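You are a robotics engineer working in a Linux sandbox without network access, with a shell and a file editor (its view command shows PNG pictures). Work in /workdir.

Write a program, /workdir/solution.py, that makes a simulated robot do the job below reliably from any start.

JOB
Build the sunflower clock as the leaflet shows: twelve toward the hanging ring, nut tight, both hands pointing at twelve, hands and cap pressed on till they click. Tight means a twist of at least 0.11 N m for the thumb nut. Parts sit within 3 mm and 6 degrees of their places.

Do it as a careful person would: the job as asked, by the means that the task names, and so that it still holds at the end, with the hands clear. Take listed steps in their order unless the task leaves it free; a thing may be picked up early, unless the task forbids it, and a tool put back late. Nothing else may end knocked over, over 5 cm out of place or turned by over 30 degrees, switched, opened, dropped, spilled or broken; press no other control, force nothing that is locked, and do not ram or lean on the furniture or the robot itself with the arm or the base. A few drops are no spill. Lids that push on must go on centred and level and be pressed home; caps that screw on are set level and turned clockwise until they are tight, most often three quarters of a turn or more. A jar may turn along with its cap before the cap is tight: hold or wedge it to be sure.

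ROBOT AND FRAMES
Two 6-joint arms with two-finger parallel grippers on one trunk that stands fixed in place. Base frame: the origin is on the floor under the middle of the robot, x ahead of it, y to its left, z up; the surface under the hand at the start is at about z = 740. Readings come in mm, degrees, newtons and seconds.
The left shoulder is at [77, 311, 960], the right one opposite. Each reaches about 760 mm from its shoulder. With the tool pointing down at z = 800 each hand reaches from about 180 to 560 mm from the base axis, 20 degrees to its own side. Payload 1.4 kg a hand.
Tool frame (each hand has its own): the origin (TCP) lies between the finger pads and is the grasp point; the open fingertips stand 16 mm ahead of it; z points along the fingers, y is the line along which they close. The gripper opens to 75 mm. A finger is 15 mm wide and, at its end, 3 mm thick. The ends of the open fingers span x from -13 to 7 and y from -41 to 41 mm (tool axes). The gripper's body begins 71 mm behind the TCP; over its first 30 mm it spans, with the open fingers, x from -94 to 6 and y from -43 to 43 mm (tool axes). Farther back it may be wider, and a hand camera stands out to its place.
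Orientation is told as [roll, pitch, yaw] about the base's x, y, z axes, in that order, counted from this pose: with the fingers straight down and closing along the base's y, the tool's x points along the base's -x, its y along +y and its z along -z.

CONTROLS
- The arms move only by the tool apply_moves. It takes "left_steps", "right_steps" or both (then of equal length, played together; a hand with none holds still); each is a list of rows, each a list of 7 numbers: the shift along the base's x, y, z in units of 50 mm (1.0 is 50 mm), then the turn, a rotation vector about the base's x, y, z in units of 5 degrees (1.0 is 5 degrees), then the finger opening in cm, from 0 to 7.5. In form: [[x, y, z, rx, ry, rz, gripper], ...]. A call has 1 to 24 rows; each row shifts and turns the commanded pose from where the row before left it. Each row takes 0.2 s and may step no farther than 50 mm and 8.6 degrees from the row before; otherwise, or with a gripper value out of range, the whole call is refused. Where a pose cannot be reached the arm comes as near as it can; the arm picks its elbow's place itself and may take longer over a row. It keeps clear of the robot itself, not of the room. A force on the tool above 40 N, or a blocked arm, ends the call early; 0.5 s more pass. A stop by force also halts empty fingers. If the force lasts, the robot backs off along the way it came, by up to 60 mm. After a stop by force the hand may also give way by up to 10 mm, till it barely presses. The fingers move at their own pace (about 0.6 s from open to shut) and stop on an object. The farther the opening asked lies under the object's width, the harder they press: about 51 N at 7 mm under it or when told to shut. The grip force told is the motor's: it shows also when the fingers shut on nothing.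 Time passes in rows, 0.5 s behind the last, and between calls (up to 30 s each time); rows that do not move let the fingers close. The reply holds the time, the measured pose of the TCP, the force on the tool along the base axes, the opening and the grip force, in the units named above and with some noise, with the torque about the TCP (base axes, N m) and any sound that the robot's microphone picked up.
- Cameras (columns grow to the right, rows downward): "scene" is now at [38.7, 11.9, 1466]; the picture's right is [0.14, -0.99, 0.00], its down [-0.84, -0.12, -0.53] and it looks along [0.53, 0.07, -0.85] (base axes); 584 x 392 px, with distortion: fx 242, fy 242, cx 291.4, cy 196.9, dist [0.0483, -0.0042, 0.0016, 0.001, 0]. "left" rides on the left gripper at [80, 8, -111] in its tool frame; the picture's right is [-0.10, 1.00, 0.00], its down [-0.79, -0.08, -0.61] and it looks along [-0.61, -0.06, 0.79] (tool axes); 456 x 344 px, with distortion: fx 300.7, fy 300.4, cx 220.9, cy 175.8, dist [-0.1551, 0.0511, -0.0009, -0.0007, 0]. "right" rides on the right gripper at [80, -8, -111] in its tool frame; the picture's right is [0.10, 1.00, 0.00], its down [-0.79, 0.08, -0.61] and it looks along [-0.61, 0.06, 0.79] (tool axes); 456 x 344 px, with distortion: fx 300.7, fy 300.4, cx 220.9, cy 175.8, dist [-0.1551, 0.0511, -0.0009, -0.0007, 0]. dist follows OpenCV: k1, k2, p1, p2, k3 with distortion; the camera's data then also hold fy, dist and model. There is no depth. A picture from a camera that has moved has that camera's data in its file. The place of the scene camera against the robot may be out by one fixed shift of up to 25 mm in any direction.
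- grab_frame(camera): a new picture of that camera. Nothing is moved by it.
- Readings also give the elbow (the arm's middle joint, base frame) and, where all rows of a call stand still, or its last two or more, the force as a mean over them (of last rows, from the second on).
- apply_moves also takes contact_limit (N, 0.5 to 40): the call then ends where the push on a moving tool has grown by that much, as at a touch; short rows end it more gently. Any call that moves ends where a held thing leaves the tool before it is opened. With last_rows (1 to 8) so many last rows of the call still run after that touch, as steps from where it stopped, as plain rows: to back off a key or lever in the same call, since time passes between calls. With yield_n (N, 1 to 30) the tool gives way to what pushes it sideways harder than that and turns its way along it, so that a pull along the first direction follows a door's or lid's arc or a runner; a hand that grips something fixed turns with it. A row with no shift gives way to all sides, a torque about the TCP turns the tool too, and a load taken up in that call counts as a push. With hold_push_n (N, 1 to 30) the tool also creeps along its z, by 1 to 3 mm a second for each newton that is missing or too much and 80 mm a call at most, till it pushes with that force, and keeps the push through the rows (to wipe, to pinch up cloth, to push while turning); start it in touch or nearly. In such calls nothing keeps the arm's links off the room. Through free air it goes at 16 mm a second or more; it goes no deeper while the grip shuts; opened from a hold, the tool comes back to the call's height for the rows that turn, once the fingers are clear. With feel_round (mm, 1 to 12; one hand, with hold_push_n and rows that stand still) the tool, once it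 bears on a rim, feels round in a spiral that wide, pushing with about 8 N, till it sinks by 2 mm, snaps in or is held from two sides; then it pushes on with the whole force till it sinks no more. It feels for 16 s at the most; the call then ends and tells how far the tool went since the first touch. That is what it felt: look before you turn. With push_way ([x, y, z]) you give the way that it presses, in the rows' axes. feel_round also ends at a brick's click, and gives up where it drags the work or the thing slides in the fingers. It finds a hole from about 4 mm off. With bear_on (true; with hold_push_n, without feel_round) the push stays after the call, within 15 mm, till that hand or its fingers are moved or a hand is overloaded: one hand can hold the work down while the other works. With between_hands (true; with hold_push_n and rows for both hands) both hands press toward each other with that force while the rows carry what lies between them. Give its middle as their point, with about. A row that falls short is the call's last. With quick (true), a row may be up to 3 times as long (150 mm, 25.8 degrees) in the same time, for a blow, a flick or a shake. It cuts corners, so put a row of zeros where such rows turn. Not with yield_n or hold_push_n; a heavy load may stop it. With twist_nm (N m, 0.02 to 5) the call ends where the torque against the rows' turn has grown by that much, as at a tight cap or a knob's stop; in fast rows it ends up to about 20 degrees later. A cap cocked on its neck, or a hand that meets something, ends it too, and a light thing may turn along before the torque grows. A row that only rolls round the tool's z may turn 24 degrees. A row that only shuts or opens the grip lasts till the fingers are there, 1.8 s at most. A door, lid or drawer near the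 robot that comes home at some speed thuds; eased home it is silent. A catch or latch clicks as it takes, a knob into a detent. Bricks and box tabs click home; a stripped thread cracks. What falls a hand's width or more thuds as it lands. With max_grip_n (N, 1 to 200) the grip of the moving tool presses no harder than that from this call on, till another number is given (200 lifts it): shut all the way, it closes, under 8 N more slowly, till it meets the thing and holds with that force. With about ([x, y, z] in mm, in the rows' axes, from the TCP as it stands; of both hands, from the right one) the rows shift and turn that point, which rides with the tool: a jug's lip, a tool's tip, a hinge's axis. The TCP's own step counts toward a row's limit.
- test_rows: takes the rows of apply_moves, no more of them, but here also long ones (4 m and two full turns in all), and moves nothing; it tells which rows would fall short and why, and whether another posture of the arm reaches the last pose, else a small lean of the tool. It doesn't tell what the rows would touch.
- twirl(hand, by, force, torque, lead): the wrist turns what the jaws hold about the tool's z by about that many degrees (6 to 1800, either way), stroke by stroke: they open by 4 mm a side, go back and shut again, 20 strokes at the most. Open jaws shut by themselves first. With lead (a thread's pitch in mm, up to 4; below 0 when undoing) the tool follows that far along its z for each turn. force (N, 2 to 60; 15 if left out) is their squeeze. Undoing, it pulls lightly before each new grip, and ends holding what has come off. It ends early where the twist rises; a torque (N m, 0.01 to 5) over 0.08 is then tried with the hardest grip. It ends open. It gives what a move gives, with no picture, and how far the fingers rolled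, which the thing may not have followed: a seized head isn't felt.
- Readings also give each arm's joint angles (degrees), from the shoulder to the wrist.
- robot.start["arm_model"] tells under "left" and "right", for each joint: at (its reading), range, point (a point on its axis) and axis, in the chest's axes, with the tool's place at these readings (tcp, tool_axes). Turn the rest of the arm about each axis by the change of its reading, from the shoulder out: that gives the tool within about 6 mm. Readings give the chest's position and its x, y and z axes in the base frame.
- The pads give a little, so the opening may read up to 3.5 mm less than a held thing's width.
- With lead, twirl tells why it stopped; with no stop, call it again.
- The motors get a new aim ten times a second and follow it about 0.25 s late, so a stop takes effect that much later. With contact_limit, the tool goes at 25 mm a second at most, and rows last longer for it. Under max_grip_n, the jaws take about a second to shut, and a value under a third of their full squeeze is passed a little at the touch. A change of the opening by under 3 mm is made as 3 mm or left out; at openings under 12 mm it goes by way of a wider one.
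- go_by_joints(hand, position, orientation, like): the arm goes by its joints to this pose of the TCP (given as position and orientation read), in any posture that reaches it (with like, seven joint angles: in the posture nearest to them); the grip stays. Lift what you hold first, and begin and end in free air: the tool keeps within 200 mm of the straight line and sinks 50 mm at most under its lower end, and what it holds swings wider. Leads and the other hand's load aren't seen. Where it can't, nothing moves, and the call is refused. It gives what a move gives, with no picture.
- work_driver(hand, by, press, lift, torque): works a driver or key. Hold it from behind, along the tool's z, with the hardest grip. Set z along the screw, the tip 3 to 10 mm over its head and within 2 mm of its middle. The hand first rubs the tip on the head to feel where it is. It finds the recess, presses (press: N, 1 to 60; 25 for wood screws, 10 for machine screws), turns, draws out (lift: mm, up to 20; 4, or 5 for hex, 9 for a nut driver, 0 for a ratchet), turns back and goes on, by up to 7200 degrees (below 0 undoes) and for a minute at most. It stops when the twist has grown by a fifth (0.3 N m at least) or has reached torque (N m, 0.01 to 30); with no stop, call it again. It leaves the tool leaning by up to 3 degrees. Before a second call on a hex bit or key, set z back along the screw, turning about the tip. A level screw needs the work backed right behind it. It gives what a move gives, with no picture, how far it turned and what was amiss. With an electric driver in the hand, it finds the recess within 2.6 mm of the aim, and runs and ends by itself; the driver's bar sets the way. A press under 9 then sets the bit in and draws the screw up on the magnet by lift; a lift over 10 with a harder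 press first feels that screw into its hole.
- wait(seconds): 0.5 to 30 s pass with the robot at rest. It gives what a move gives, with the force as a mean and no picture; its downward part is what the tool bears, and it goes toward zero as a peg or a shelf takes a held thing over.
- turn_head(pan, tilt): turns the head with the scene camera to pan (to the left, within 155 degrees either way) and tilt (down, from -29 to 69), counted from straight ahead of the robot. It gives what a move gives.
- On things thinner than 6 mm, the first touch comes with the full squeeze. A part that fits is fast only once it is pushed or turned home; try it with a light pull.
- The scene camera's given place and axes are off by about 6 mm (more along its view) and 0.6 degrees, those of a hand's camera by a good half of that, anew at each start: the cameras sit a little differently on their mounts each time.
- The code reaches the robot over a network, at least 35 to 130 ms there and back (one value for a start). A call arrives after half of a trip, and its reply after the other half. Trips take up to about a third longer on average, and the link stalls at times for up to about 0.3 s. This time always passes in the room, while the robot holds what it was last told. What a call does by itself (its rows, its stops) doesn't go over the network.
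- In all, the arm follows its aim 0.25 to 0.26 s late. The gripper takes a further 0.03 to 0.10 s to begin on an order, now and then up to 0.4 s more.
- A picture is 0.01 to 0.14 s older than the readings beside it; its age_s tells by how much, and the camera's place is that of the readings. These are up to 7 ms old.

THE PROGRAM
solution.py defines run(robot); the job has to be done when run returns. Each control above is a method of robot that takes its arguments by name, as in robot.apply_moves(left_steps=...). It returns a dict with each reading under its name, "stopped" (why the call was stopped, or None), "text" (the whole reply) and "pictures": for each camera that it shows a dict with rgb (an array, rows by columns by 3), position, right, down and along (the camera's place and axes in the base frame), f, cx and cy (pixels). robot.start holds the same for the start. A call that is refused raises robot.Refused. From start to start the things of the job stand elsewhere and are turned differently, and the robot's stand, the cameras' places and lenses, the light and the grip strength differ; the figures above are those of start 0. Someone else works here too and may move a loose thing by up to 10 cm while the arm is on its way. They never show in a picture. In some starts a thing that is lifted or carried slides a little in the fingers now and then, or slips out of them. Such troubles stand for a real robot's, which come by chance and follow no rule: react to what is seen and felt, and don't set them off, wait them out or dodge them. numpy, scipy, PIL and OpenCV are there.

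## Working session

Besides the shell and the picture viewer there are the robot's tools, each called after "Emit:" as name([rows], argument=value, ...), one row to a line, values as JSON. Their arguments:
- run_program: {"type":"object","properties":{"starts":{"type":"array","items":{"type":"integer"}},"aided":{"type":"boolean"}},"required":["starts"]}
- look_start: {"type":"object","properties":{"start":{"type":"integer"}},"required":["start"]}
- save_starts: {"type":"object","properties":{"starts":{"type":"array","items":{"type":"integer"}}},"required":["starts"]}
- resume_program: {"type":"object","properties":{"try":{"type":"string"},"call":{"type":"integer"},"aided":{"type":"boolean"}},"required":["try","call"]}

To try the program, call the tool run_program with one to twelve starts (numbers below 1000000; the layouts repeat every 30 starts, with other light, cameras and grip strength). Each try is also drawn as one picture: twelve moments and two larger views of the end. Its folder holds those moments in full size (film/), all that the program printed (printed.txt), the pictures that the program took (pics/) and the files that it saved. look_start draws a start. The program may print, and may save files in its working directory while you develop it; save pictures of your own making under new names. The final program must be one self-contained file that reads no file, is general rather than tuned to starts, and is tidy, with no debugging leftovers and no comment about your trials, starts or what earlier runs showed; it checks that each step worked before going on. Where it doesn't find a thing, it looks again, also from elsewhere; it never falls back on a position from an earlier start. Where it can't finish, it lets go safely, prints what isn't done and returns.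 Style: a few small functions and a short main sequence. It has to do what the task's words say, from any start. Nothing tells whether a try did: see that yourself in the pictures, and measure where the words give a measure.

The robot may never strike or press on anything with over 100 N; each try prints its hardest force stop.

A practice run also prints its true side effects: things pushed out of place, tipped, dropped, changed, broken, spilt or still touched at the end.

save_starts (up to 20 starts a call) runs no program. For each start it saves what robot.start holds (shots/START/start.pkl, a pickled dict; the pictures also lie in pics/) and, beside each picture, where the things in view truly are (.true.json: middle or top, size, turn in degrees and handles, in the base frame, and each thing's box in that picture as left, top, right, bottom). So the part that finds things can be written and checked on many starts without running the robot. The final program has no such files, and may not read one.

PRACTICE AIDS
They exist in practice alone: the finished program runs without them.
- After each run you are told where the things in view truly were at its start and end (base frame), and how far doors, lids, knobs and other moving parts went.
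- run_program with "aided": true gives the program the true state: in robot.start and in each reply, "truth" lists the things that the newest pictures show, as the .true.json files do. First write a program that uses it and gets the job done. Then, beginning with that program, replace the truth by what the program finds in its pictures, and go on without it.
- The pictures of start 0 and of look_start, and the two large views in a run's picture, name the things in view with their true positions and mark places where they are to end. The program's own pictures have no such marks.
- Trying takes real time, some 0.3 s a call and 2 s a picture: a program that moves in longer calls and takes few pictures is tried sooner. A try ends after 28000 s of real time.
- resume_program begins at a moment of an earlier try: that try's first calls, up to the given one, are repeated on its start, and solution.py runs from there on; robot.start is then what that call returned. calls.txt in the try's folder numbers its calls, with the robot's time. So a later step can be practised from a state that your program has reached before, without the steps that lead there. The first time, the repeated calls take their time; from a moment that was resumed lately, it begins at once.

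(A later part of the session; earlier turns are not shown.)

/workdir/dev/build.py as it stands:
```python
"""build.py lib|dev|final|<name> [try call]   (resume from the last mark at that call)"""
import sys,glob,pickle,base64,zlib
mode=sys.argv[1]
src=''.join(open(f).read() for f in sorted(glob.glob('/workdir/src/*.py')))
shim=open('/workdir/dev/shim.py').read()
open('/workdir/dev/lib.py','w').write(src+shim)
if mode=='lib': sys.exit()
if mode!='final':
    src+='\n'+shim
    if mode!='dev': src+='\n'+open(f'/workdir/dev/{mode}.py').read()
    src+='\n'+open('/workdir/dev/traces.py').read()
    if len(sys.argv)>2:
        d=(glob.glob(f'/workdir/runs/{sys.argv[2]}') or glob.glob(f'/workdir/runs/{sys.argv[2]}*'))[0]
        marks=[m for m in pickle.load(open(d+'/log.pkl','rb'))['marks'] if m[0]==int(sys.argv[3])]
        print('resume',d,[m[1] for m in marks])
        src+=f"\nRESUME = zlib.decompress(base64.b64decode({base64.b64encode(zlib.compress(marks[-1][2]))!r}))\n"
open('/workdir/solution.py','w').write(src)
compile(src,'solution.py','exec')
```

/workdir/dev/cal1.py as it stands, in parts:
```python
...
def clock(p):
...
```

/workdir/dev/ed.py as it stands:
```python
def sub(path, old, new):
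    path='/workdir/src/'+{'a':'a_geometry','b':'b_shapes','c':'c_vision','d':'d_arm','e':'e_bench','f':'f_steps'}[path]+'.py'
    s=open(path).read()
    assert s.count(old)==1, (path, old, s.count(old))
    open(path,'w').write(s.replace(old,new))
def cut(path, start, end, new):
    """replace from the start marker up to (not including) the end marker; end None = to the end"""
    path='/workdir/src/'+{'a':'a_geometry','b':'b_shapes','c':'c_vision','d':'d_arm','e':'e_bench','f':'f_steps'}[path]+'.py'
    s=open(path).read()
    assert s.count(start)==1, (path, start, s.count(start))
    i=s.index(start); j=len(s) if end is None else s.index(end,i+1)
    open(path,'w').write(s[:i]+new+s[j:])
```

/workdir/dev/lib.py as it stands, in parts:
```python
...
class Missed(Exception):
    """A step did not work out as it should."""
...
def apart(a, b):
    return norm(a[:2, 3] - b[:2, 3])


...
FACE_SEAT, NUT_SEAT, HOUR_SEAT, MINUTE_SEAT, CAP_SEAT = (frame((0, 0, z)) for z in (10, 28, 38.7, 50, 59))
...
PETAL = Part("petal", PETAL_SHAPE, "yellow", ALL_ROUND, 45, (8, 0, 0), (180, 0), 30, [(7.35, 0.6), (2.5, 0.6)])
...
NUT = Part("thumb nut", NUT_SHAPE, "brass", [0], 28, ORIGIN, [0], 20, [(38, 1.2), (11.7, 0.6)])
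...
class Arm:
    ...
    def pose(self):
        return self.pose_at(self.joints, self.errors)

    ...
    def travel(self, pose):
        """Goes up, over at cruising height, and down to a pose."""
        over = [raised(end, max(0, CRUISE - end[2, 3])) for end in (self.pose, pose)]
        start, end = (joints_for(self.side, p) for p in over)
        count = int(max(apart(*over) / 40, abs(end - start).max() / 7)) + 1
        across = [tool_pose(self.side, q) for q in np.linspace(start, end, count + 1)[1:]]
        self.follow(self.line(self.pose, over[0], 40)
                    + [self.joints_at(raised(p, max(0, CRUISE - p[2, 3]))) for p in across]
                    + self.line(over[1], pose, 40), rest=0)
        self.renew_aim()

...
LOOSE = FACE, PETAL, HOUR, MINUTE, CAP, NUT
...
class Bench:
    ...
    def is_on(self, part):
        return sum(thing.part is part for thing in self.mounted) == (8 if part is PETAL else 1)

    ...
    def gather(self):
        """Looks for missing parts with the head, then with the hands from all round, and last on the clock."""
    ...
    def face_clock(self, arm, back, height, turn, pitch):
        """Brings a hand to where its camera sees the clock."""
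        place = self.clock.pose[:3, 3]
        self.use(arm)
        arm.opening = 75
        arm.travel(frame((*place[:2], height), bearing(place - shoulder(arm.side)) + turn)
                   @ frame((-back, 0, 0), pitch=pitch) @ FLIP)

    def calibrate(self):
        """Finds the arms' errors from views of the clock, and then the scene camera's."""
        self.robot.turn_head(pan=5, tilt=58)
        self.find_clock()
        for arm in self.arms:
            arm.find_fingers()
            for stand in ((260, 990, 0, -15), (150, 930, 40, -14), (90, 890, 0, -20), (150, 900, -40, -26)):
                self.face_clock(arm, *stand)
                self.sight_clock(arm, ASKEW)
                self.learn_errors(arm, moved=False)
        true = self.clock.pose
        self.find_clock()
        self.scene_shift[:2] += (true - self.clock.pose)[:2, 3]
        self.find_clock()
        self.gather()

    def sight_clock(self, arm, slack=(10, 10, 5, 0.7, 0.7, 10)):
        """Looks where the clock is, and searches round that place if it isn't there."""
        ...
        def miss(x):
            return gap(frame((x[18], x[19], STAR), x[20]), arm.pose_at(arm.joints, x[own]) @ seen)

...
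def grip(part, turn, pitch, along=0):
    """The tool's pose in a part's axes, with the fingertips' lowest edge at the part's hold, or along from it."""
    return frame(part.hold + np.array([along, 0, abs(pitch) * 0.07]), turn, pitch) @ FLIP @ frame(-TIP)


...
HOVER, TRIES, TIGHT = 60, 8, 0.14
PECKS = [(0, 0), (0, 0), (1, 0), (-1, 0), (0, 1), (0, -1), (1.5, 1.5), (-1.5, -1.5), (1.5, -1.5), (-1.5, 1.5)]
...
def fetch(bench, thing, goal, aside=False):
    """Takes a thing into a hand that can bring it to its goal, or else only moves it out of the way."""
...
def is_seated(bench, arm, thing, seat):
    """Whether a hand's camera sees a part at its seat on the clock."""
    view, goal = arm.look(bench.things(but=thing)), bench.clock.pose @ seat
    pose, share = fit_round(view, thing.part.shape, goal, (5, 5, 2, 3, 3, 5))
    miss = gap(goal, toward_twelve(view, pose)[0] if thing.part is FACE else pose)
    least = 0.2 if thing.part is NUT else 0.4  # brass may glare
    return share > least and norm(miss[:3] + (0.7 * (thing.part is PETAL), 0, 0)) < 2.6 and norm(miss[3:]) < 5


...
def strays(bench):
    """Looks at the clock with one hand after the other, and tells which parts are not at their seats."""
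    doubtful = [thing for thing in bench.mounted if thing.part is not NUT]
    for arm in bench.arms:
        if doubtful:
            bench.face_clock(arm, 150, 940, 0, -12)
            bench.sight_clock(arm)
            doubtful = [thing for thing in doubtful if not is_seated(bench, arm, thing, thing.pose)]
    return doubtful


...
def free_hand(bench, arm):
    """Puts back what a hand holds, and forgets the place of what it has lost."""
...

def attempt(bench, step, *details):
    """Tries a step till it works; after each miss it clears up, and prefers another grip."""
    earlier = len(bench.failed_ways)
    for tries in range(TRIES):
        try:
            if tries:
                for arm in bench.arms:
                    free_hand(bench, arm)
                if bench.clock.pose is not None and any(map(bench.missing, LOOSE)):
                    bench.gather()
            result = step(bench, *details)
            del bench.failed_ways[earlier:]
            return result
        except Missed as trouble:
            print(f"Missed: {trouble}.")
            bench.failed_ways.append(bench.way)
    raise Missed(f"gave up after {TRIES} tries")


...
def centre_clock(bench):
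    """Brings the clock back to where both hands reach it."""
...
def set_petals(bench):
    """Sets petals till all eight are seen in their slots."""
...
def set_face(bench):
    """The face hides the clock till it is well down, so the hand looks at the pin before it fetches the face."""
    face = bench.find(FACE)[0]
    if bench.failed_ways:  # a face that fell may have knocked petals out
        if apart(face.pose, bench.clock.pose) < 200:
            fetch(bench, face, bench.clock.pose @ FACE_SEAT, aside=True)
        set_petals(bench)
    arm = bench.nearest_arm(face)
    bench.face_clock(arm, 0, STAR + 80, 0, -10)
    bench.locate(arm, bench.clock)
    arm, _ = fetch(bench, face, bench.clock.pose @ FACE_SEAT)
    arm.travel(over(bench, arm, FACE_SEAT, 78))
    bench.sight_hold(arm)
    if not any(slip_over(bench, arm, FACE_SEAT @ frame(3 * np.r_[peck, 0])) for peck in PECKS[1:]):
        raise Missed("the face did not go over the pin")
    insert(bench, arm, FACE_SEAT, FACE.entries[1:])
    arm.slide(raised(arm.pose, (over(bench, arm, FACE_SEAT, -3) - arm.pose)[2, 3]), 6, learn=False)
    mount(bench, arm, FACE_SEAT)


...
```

```bash
cd /workdir; for d in runs/04[2-9]_* runs/051_*; do [ -f $d/say.txt ] || continue; echo "== $d"; awk '/tuck_in_petals/{on=1} /tighten_nut/{on=0} on' $d/say.txt | grep -E "\] shift|seated False|MISSED|-> (set|move|drag)" | cut -c1-170 | head -12; done; cat dev/e16.py
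```

```text
== runs/042_start107
== runs/043_start107
== runs/044_start107
== runs/045_start107
== runs/046_start152
[1051 1371s]   seated False petal [ 3.2  0.1 -0.2  0.1  0.9 -0.1] share 0.94 TRUE [2.7 0.8 0. ] yaw 0 tilt 0
[1051 1371s]   seated False petal [ 2.5  0.5  0.8 -0.2 -0.3  0.6] share 0.88 TRUE [3.4 0.4 0. ] yaw 0 tilt 0
[1056 1381s]   seated False petal [3.7 0.1 0.4 0.9 0.7 0.5] share 0.92 TRUE [2.7 0.8 0. ] yaw 0 tilt 0
[1056 1381s]   seated False petal [ 2.8 -0.1  0.3  0.  -0.1  0.3] share 1.0 TRUE [3.4 0.4 0. ] yaw 0 tilt 0
[1056 1381s] shift  petal[470.4 128.4 772.3  69.5] [466.8 119.  772.4  69.5]
[1061 1392s]   -> set L tool[ 473.9  139.   789.6 -110.6] lean 11 to[466.8 119.  772.4  69.5]
[1079 1415s]   seated False petal [ 2.9  0.3  1.  -0.2 -0.2  1. ] share 0.85 TRUE [3.4 0.4 0. ] yaw 0 tilt 0
[1084 1425s]   seated False petal [ 3.3 -0.1  0.4  0.  -0.   0.5] share 1.0 TRUE [3.4 0.4 0. ] yaw 0 tilt 0
[1084 1425s] shift  petal[521.2  17.1 772.4 -21. ] [511.9  20.7 772.4 -21. ]
[1089 1436s]   -> set L tool[525.5  14.1 790.6 -20.7] lean 24 to[511.9  20.7 772.4 -21. ]
== runs/046_start153
[717 764s]   seated False petal [ 4.1 -0.2  0.3 -1.   0.5 -0.5] share 1.0 TRUE [ 3.3 -0.7  0. ] yaw -0 tilt 0
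[717 764s]   seated False petal [ 2.  -0.1  0.7 -0.2  0.  -0. ] share 0.88 TRUE [ 1.9 -1.2  0. ] yaw -0 tilt 0
[722 774s]   seated False petal [ 3.3 -0.8  0.3 -0.2 -0.2 -0.6] share 0.93 TRUE [ 3.3 -0.7  0. ] yaw -0 tilt 0
[722 774s]   seated False petal [ 2.3 -0.3  0.2 -0.7 -0.3  0.3] share 1.0 TRUE [ 1.9 -1.2  0. ] yaw -0 tilt 0
[722 774s] shift  petal[485.2 -24.8 772.9 -64.6] [480.9 -15.8 772.9 -64.6]
[732 796s]   -> set R tool[491.4 -47.  788.6 -66. ] lean 16 to[480.9 -15.8 772.9 -64.6]
== runs/046_start155
[924 1053s]   seated False petal [ 3.2  0.3  0.1  0.5 -0.2  0.5] share 0.99 TRUE [3.3 2.1 0. ] yaw 0 tilt 0
[924 1053s]   seated False petal [ 2.3  0.7  0.4  0.3 -0.6  0.7] share 0.88 TRUE [2.2 1.  0. ] yaw 2 tilt 0
[929 1063s]   seated False petal [ 3.1  0.1  0.5 -0.1 -0.   0.2] share 0.91 TRUE [3.3 2.1 0. ] yaw 0 tilt 0
[929 1063s]   seated False petal [ 2.4 -0.   0.3 -0.1 -0.6  0.7] share 1.0 TRUE [2.2 1.  0. ] yaw 2 tilt 0
[929 1063s] shift  petal[475.8 127.2 773.1  70.4] [472.4 117.8 773.1  70.4]
[934 1074s]   -> set L tool[ 480.2  137.9  789.3 -109.6] lean 11 to[472.4 117.8 773.1  70.4]
[951 1096s]   seated False petal [ 2.4  0.6  0.4 -0.1 -0.2  0.8] share 0.93 TRUE [2.2 1.  0. ] yaw 0 tilt 0
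[956 1105s]   seated False petal [ 2.6  0.3  0.3 -0.7 -0.2  0.4] share 1.0 TRUE [2.2 1.  0. ] yaw 0 tilt 0
[956 1105s] shift  petal[529.2  17.  772.6 -20.1] [519.8  20.4 772.6 -20.1]
[961 1116s]   -> set L tool[533.6  14.2 790.6 -19.3] lean 25 to[519.8  20.4 772.6 -20.1]
== runs/046_start156
== runs/046_start157
[844 988s]   seated False petal [ 3.6  0.3  1.  -0.1 -0.4  0.6] share 0.87 TRUE [ 4.3 -0.6  0. ] yaw -0 tilt 0
[844 988s]   seated False petal [ 3.7 -0.2 -0.2  0.7  1.2 -0.5] share 0.94 TRUE [ 3.7 -1.3  0. ] yaw -0 tilt 0
[849 997s]   seated False petal [ 4.  -0.6  0.4 -0.3 -0.4  0.7] share 1.0 TRUE [ 4.3 -0.6  0. ] yaw -0 tilt 0
[849 997s]   seated False petal [ 3.1  0.1  0.4  0.1 -0.6  0. ] share 0.98 TRUE [ 3.7 -1.3  0. ] yaw -0 tilt 0
[849 997s] shift  petal[526.5  17.4 772.3 -19.2] [517.   20.6 772.3 -19.2]
[854 1008s]   -> move L tool[517.9  18.4 791.  -19.6] lean 24 to[550.  227.2 749.    0. ]
[854 1008s]   MISSED in shift the petal is out of reach
== runs/046_start158
[998 1164s]   seated False petal [ 3.8  0.1  0.3  1.1 -0.2 -0. ] share 0.97 TRUE [ 3.3 -0.   0. ] yaw 0 tilt 0
[1003 1174s]   seated False petal [ 3.6 -0.1  0.3 -0.1  0.3  0.5] share 1.0 TRUE [ 3.3 -0.   0. ] yaw 0 tilt 0
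[1003 1174s] shift  petal[525.3  80.8 772.6  23.9] [516.1  76.8 772.6  23.9]
[1008 1184s]   -> set L tool[533.   83.8 790.7  23.9] lean 16 to[516.1  76.8 772.6  23.9]
== runs/046_start159
[694 821s]   seated False petal [ 3.3  0.4  0.3  0.3  0.2 -0.6] share 1.0 TRUE [ 2.5 -0.   0. ] yaw -0 tilt 0
[694 821s]   seated False petal [ 3.   0.  -0.3 -0.3  0.2  0.3] share 0.92 TRUE [ 4.4 -0.8  0. ] yaw -0 tilt 0
[699 831s]   seated False petal [ 2.8 -0.3  0.7 -0.1  0.2 -0.5] share 0.95 TRUE [ 2.5 -0.   0. ] yaw -0 tilt 0
[699 831s]   seated False petal [ 3.5 -0.2  0.1  1.1  0.2  0.4] share 0.93 TRUE [ 4.4 -0.8  0. ] yaw -0 tilt 0
[699 831s] shift  petal[522.6  83.3 772.2  25.1] [513.6  79.  772.2  25.1]
[704 842s]   -> set L tool[531.   86.8 790.7  24.8] lean 16 to[513.6  79.  772.2  25.1]
[720 864s]   seated False petal [ 2.8 -0.1 -0.3 -0.6  0.5  0.3] share 0.99 TRUE [ 3.5 -1.2  0. ] yaw -0 tilt 0
[725 874s]   seated False petal [ 3.3 -0.1  0.2  1.  -0.2  0.5] share 0.99 TRUE [ 3.5 -1.2  0. ] yaw -0 tilt 0
[725 874s] shift  petal[366.1  75.9 772.  160.1] [375.5  72.4 772.  160.1]
[730 884s]   -> set L tool[353.8  78.7 790.  -19.9] lean 10 to[375.5  72.4 772.  160.1]
== runs/046_start164
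[1090 1296s]   seated False petal [ 3.6 -0.8  1.2 -1.8  3.  -0.4] share 0.74 TRUE [ 4.1 -0.4  0. ] yaw -0 tilt 0
[1090 1296s]   seated False petal [ 1.9 -0.6  0.3 -0.8  1.9  2.2] share 0.76 TRUE [ 1.3 -0.9  0. ] yaw -0 tilt 0
[1090 1296s]   seated False petal [ 1.9  0.9  0.2  0.3 -0.3  1.6] share 0.83 TRUE [1.4 1.6 0. ] yaw 2 tilt 0
[1095 1307s]   seated False petal [ 3.6  0.   0.3  0.1 -0.   0.1] share 1.0 TRUE [ 4.1 -0.4  0. ] yaw -0 tilt 0
[1095 1307s] shift  petal[403.8 120.7 771.8 115.5] [408.1 111.7 771.9 115.5]
[1100 1316s]   -> set L tool[397.4 134.9 793.8 -64.2] lean 13 to[408.1 111.7 771.9 115.5]
[1118 1338s]   seated False petal [2.1 1.  0.4 0.4 0.2 2. ] share 0.88 TRUE [1.2 0.7 0. ] yaw 2 tilt 0
[1123 1349s]   seated False petal [ 1.8  0.8  0.3 -0.5 -0.2  0.9] share 1.0 TRUE [1.2 0.7 0. ] yaw 2 tilt 0
[1123 1349s] shift  petal[522.   13.3 772.6 -20.4] [512.6  16.8 772.5 -20.4]
[1128 1359s]   -> set L tool[525.3  13.3 790.6 -18.5] lean 25 to[512.6  16.8 772.5 -20.4]
== runs/048_start157
== runs/049_start157
[844 988s]   seated False petal [ 3.5  0.3  0.9 -0.2 -0.2  0.4] share 0.87 TRUE [ 4.3 -0.6  0. ] yaw -0 tilt 0
[844 988s]   seated False petal [ 3.7 -0.3 -0.3  0.8  1.1 -0.5] share 0.95 TRUE [ 3.7 -1.3  0. ] yaw -0 tilt 0
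[849 998s]   seated False petal [ 3.9 -0.9  0.4  0.3 -0.2  0.5] share 0.97 TRUE [ 4.3 -0.6  0. ] yaw -0 tilt 0
[849 998s]   seated False petal [ 2.9  0.2  0.4 -0.1 -0.8 -0.4] share 0.91 TRUE [ 3.7 -1.3  0. ] yaw -0 tilt 0
[849 998s] shift  petal[409.8 121.6 772.3 115.7] [414.2 112.6 772.4 115.7]
[854 1007s]   -> set L tool[405.1 131.9 788.3 -64.8] lean 11 to[414.2 112.6 772.4 115.7]
[873 1030s]   seated False petal [ 3.7  0.2  0.7  0.  -0.5  0.3] share 0.88 TRUE [ 3.8 -0.5  0. ] yaw -0 tilt 0
[878 1040s]   seated False petal [ 3.8 -0.8  0.3 -0.1 -0.4  0.6] share 0.97 TRUE [ 3.8 -0.5  0. ] yaw -0 tilt 0
[878 1040s] shift  petal[527.4  16.7 772.1 -19.9] [518.   20.1 772.1 -19.9]
[883 1051s]   -> move L tool[518.2  17.  791.  -20.6] lean 24 to[550.  227.2 749.    0. ]
== runs/051_start183
[948 979s]   seated False petal [ 1.9 -0.6  0.2 -0.8  0.2 -1.3] share 1.0 TRUE [ 1.3 -1.6  0. ] yaw -2 tilt 0
== runs/051_start190
== runs/051_start198
[806 915s]   seated False petal [ 3.1 -0.4 -0.1 -1.3  0.9 -0.8] share 1.0 TRUE [ 2.5 -0.5  0. ] yaw -2 tilt 2
[806 915s]   seated False petal [ 2.1 -0.2  0.2  0.3 -0.5 -0.5] share 0.87 TRUE [ 2.8 -0.4  1. ] yaw -0 tilt 2
[811 924s]   seated False petal [ 1.9 -1.2  0.3 -0.6 -0.1 -1.1] share 0.97 TRUE [ 2.5 -0.5  0. ] yaw -2 tilt 2
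[811 924s]   seated False petal [ 2.5 -0.6  0.3 -0.   0.5 -0.9] share 1.0 TRUE [ 2.8 -0.4  1. ] yaw -0 tilt 2
[811 924s] shift  petal[481.2  47.4 771.7 -22. ] [472.   51.2 771.5 -22. ]
[816 935s]   -> set L tool[489.7  44.4 790.4 -22.8] lean 12 to[472.   51.2 771.5 -22. ]
[836 960s]   seated False petal [ 2.8 -0.5 -0.  -1.1  0.7 -0.8] share 1.0 TRUE [ 2.1 -1.4  0. ] yaw -2 tilt 2
[841 969s]   seated False petal [ 1.9 -1.3  0.4 -0.4  0.2 -0.9] share 0.95 TRUE [ 2.1 -1.4  0. ] yaw -2 tilt 2
[841 969s] shift  petal[434.9   1.1 770.8 -67.1] [431.   10.4 770.7 -67.1]
[846 980s]   -> set L tool[437.8  -6.7 788.7 -68.4] lean 11 to[431.   10.4 770.7 -67.1]

# practice only: seat two petals too far out, and let the face fall on the clock
_over, _insert, _seated, _mount = over, insert, is_seated, mount
FAULT = {}


def faults(bench):
    if not FAULT:
        rng = FAULT["rng"] = np.random.default_rng(int(bench.robot.start["pictures"]["scene"]["rgb"].sum()))
        FAULT.update(slots=[int(rng.choice([7, 0])), int(rng.integers(1, 7))], face=rng.random() < 0.7)
        say("FAULTS", FAULT)
    return FAULT


def outward(bench, seat):
    wrong = not bench.is_on(NUT) and any(seat is SLOTS[k] for k in faults(bench)["slots"])
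    return seat @ frame((3.5, 0, 0)) if wrong else seat


def insert(bench, arm, seat, *a):
    return _insert(bench, arm, outward(bench, seat), *a)


def is_seated(bench, arm, thing, seat):
    return _seated(bench, arm, thing, outward(bench, seat)) or _seated(bench, arm, thing, seat)


def over(bench, arm, seat, height):
    pose = _over(bench, arm, seat, height)
    if arm.held.part is FACE and faults(bench)["face"]:
        FAULT["face"] = False
        way = (arm.pose - pose)[:3, 3] * (1, 1, 0)
        back = FAULT["rng"].choice([20, 45, 70, 110, 140])
        arm.travel(frame(unit(way) * back + (0, 0, 15)) @ pose)
        arm.set_opening(75)
        arm.slide(raised(arm.pose, 20))
        arm.set_opening(0)
        arm.look()
        say("DROPPED face", back, true_near(arm.held, arm.pose @ arm.hold))
        raise Missed("it fell")
    return pose
```

```bash
cd /workdir/dev; python3 - <<'EOF'
from ed import *
sub('d','''        """Goes up, over at cruising height, and down to a pose."""''','''        """Goes up, over at cruising height, and down to a pose; slowly with a load, since a fast arm dips."""''')
sub('d','''        count = int(max(apart(*over) / 40, abs(end - start).max() / 7)) + 1
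''','''        count = int(max(apart(*over) / 40, abs(end - start).max() / 7) * (2.5 if self.held else 1)) + 1
''')
sub('e','''    def calibrate(self):''','''    def view_clock(self, arm):
        """Looks at the whole clock from a little way off."""
        self.face_clock(arm, 150, 940, 0, -12)
        self.sight_clock(arm)

    def calibrate(self):''')
sub('f','''            bench.face_clock(arm, 150, 940, 0, -12)
            bench.sight_clock(arm)
''','''            bench.view_clock(arm)
''')
cut('f','def attempt(bench, step','''    raise Missed(f"gave up after''','''def clear_up(bench, looker):
    """Empties the hands, and looks anew for the clock and for lost parts."""
    for arm in bench.arms:
        free_hand(bench, arm)
    if bench.clock.pose is not None:
        with contextlib.suppress(Missed):
            bench.view_clock(looker)
        if any(map(bench.missing, LOOSE)):
            bench.gather()


def attempt(bench, step, *details):
    """Tries a step till it works; after each miss it clears up, and prefers another grip."""
    earlier = len(bench.failed_ways)
    for tries in range(TRIES):
        try:
            if tries:
                clear_up(bench, bench.arms[tries % 2 - 1])
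            result = step(bench, *details)
            del bench.failed_ways[earlier:]
            return result
        except Missed as trouble:
            print(f"Missed: {trouble}.")
            bench.failed_ways.append(bench.way)
''')
sub('f','''    least = 0.2 if thing.part is NUT else 0.4  # brass may glare
    return share > least and norm(miss[:3] + (0.7 * (thing.part is PETAL), 0, 0)) < 2.6 and norm(miss[3:]) < 5
''','''    if thing.part is PETAL:  # it may lie a little far out in its slot till it is tucked in
        miss[0] += 0.7 - np.clip(miss[0], 0, 0 if bench.is_on(NUT) else 3)
    least = 0.2 if thing.part is NUT else 0.4  # brass may glare
    return share > least and norm(miss[:3]) < 2.6 and norm(miss[3:]) < 5
''')
sub('f','''            fetch(bench, face, bench.clock.pose @ FACE_SEAT, aside=True)
        set_petals(bench)
''','''            fetch(bench, face, bench.clock.pose @ FACE_SEAT, aside=True)
        centre_clock(bench)
        set_petals(bench)
''')
sub('f','for peck in PECKS[1:]):','for peck in PECKS[1:6]):')
EOF
diff -r /tmp/src050 ../src; python3 build.py dev 051_start198 577; cat ../runs/051_start198/printed.txt
```

```text
diff -r /tmp/src050/d_arm.py ../src/d_arm.py
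171c171
<         """Goes up, over at cruising height, and down to a pose."""
---
>         """Goes up, over at cruising height, and down to a pose; slowly with a load, since a fast arm dips."""
174c174
<         count = int(max(apart(*over) / 40, abs(end - start).max() / 7)) + 1
---
>         count = int(max(apart(*over) / 40, abs(end - start).max() / 7) * (2.5 if self.held else 1)) + 1
diff -r /tmp/src050/e_bench.py ../src/e_bench.py
157a158,162
>     def view_clock(self, arm):
>         """Looks at the whole clock from a little way off."""
>         self.face_clock(arm, 150, 940, 0, -12)
>         self.sight_clock(arm)
> 
diff -r /tmp/src050/f_steps.py ../src/f_steps.py
161a162,163
>     if thing.part is PETAL:  # it may lie a little far out in its slot till it is tucked in
>         miss[0] += 0.7 - np.clip(miss[0], 0, 0 if bench.is_on(NUT) else 3)
163c165
<     return share > least and norm(miss[:3] + (0.7 * (thing.part is PETAL), 0, 0)) < 2.6 and norm(miss[3:]) < 5
---
>     return share > least and norm(miss[:3]) < 2.6 and norm(miss[3:]) < 5
184,185c186
<             bench.face_clock(arm, 150, 940, 0, -12)
<             bench.sight_clock(arm)
---
>             bench.view_clock(arm)
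207a209,219
> def clear_up(bench, looker):
>     """Empties the hands, and looks anew for the clock and for lost parts."""
>     for arm in bench.arms:
>         free_hand(bench, arm)
>     if bench.clock.pose is not None:
>         with contextlib.suppress(Missed):
>             bench.view_clock(looker)
>         if any(map(bench.missing, LOOSE)):
>             bench.gather()
> 
> 
214,217c226
<                 for arm in bench.arms:
<                     free_hand(bench, arm)
<                 if bench.clock.pose is not None and any(map(bench.missing, LOOSE)):
<                     bench.gather()
---
>                 clear_up(bench, bench.arms[tries % 2 - 1])
300a310
>         centre_clock(bench)
308c318
<     if not any(slip_over(bench, arm, FACE_SEAT @ frame(3 * np.r_[peck, 0])) for peck in PECKS[1:]):
---
>     if not any(slip_over(bench, arm, FACE_SEAT @ frame(3 * np.r_[peck, 0])) for peck in PECKS[1:6]):
resume /workdir/runs/051_start198 ['set_face']
Missed: the face did not go over the pin.
Missed: the hour hand is not where it was.
The clock is built.
calls 1265 sim 1536.2 real 2350 cpu 94
```

```bash
cd /workdir/dev; cat > e18.py <<'EOF'

def main(b):
    attempt(b, set_face)
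EOF
python3 build.py e18 051_start198 577
```

```text
resume /workdir/runs/051_start198 ['set_face']
```

Emit:
resume_program(try="051_start198", call=577, aided=true)

```text
start 198: the program ran to its end; ended at 725 s after 56 calls; force stops 0; side effects: none; picture: runs/052_start198/film.png
truly, at the start (base frame, mm): clock back middle [563.0, 109.0, 794.0], turned -90.0 degrees; wooden petal middle [379.0, 368.0, 754.0], turned 151.0 degrees; wooden petal middle [504.0, 333.0, 754.0], turned 90.0 degrees; wooden petal middle [579.0, 333.0, 754.0], turned 90.0 degrees; wooden petal middle [654.0, 333.0, 754.0], turned 90.0 degrees; wooden petal middle [355.0, -36.0, 751.0], turned 152.0 degrees; wooden petal middle [506.0, -115.0, 754.0], turned -90.0 degrees; wooden petal middle [579.0, 458.0, 754.0], turned 90.0 degrees; wooden petal middle [675.0, 510.0, 754.0], turned 163.0 degrees; seed face middle [626.0, -131.0, 758.0], turned -90.0 degrees; thumb nut middle [500.0, 421.0, 753.0], turned -162.0 degrees; hour hand middle [457.0, -226.0, 753.0], turned -90.0 degrees; end cap middle [404.0, 480.0, 755.0], turned 142.0 degrees; sunflower clock parts board middle [550.0, 109.0, 744.0], turned -90.0 degrees
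truly, at the end (base frame, mm): clock back middle [454.0, 44.0, 794.0], turned -88.0 degrees; wooden petal middle [523.0, 14.0, 778.0], turned -20.0 degrees; wooden petal middle [519.0, 80.0, 778.0], turned 25.0 degrees; wooden petal middle [471.0, 124.0, 778.0], turned 70.0 degrees; wooden petal middle [361.0, 73.0, 778.0], turned 160.0 degrees; wooden petal middle [477.0, -34.0, 778.0], turned -66.0 degrees; wooden petal middle [412.0, -37.0, 778.0], turned -110.0 degrees; wooden petal middle [407.0, 121.0, 778.0], turned 115.0 degrees; wooden petal middle [365.0, 7.0, 778.0], turned -154.0 degrees; seed face middle [442.0, 44.0, 792.0], turned -88.0 degrees; thumb nut middle [500.0, 421.0, 753.0], turned -162.0 degrees; hour hand middle [457.0, -226.0, 753.0], turned -90.0 degrees; end cap middle [404.0, 480.0, 755.0], turned 142.0 degrees; sunflower clock parts board middle [550.0, 109.0, 744.0], turned -90.0 degrees; sunflower clock leaflet middle [827.0, 105.0, 873.0], turned -90.0 degrees
calls 633 sim 725.1 real 85 cpu 5
```

```bash
cd /workdir; grep -v "edge" runs/052_start198/say.txt | cut -c1-190 | tail -22; cat runs/052_start198/printed.txt; diff -rq /tmp/src050 src
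```

```text
[577 670s] set_face 
[580 675s]   clock [446.5  46.2 773.1   2.7] d [ 1.8 -1.4  0.2  0.1 -0.1  0.7] tilt 0.1 share 0.82 true [454.0, 44.0, 794.0] -88.0 tilt 0
[580 675s]   errors [-0.3  0.3  0.  -4.9 -0.6 -0.5 -0.1 -0.7 -2.2] clock [446.6  46.1 773.    2.7] tilt 0.06
[580 675s]   located clock back[446.6  46.1 773.    2.7] tilt 0.06 true [454.0, 44.0, 794.0] -88.0 tilt 0
[580 675s] fetch  face[ 626.  -127.5  749.8    0.1] [446.6  46.1 783.    2.7]
[583 680s]   located face[ 628.  -130.7  747.2    0.6] tilt 0.46 true [626.0, -131.0, 758.0] -90.0 tilt 0
[583 680s]   -> set R tool[ 621.1 -132.5  769.    15.8] lean 33 to[446.6  46.1 783.    2.7]
[583 680s] lift  face[ 628.  -130.7  747.2    0.6] R [ 621.1 -132.5  769.  -164.2]
[585 683s]   sight face[ 630.1 -129.3  747.5    0.9] 0.99
[592 690s]   picked at [4.5 1.5 7.8] w 34.6 F [-9.  -2.3  5.2]
[593 690s]   hold [10.3  0.  20.1] d [ 0.1  0.3 -0.9  0.   0.  -0. ] share 0.95 at [ 630.2 -128.7  747.3    1. ] tilt 0.44 true [627.0, -129.0, 758.0] -90.0 tilt 0
[597 698s]   hold [10.5 -0.  20.2] d [-0.  -0.1 -0.1  0.   0.  -0. ] share 0.88 at [445.6  43.  852.9   2.9] tilt 2.65 true [444.0, 41.0, 862.0] -88.0 tilt 2
[608 709s] insert  R [ 0.  0. 10.  0.] ((13 0.50))
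[629 720s]   lower -> True
[630 722s] mount  R [ 0.  0. 10.  0.]
[633 725s]   clock [443.3  44.8 773.6   2.7] d [ 0.3 -0.1  1.2 -0.   0.2 -0.1] tilt 0.19 share 0.88 true [454.0, 44.0, 794.0] -88.0 tilt 0
[633 725s]   seated True face [ 1.4  0.5  0.   0.1 -0.1 -0.7] share 0.95 TRUE [ 0.   0.4 -0. ] yaw 0 tilt 0
calls 633 sim 725.1 real 85 cpu 5
Files /tmp/src050/d_arm.py and src/d_arm.py differ
Files /tmp/src050/e_bench.py and src/e_bench.py differ
Files /tmp/src050/f_steps.py and src/f_steps.py differ
```

```bash
cd /workdir/dev; python3 build.py final; cd ..; awk 'length>120{print FILENAME": "FNR}' solution.py; python3 -m pyflakes solution.py 2>&1 | head; grep -n -i "open(\|pickle\|truth\|debug\|say(" solution.py; wc -l solution.py; cp solution.py /tmp/final053.py; rm -rf /tmp/src053; cp -r src /tmp/src053
```

```text
python3.13: No module named pyflakes
1612 solution.py
```

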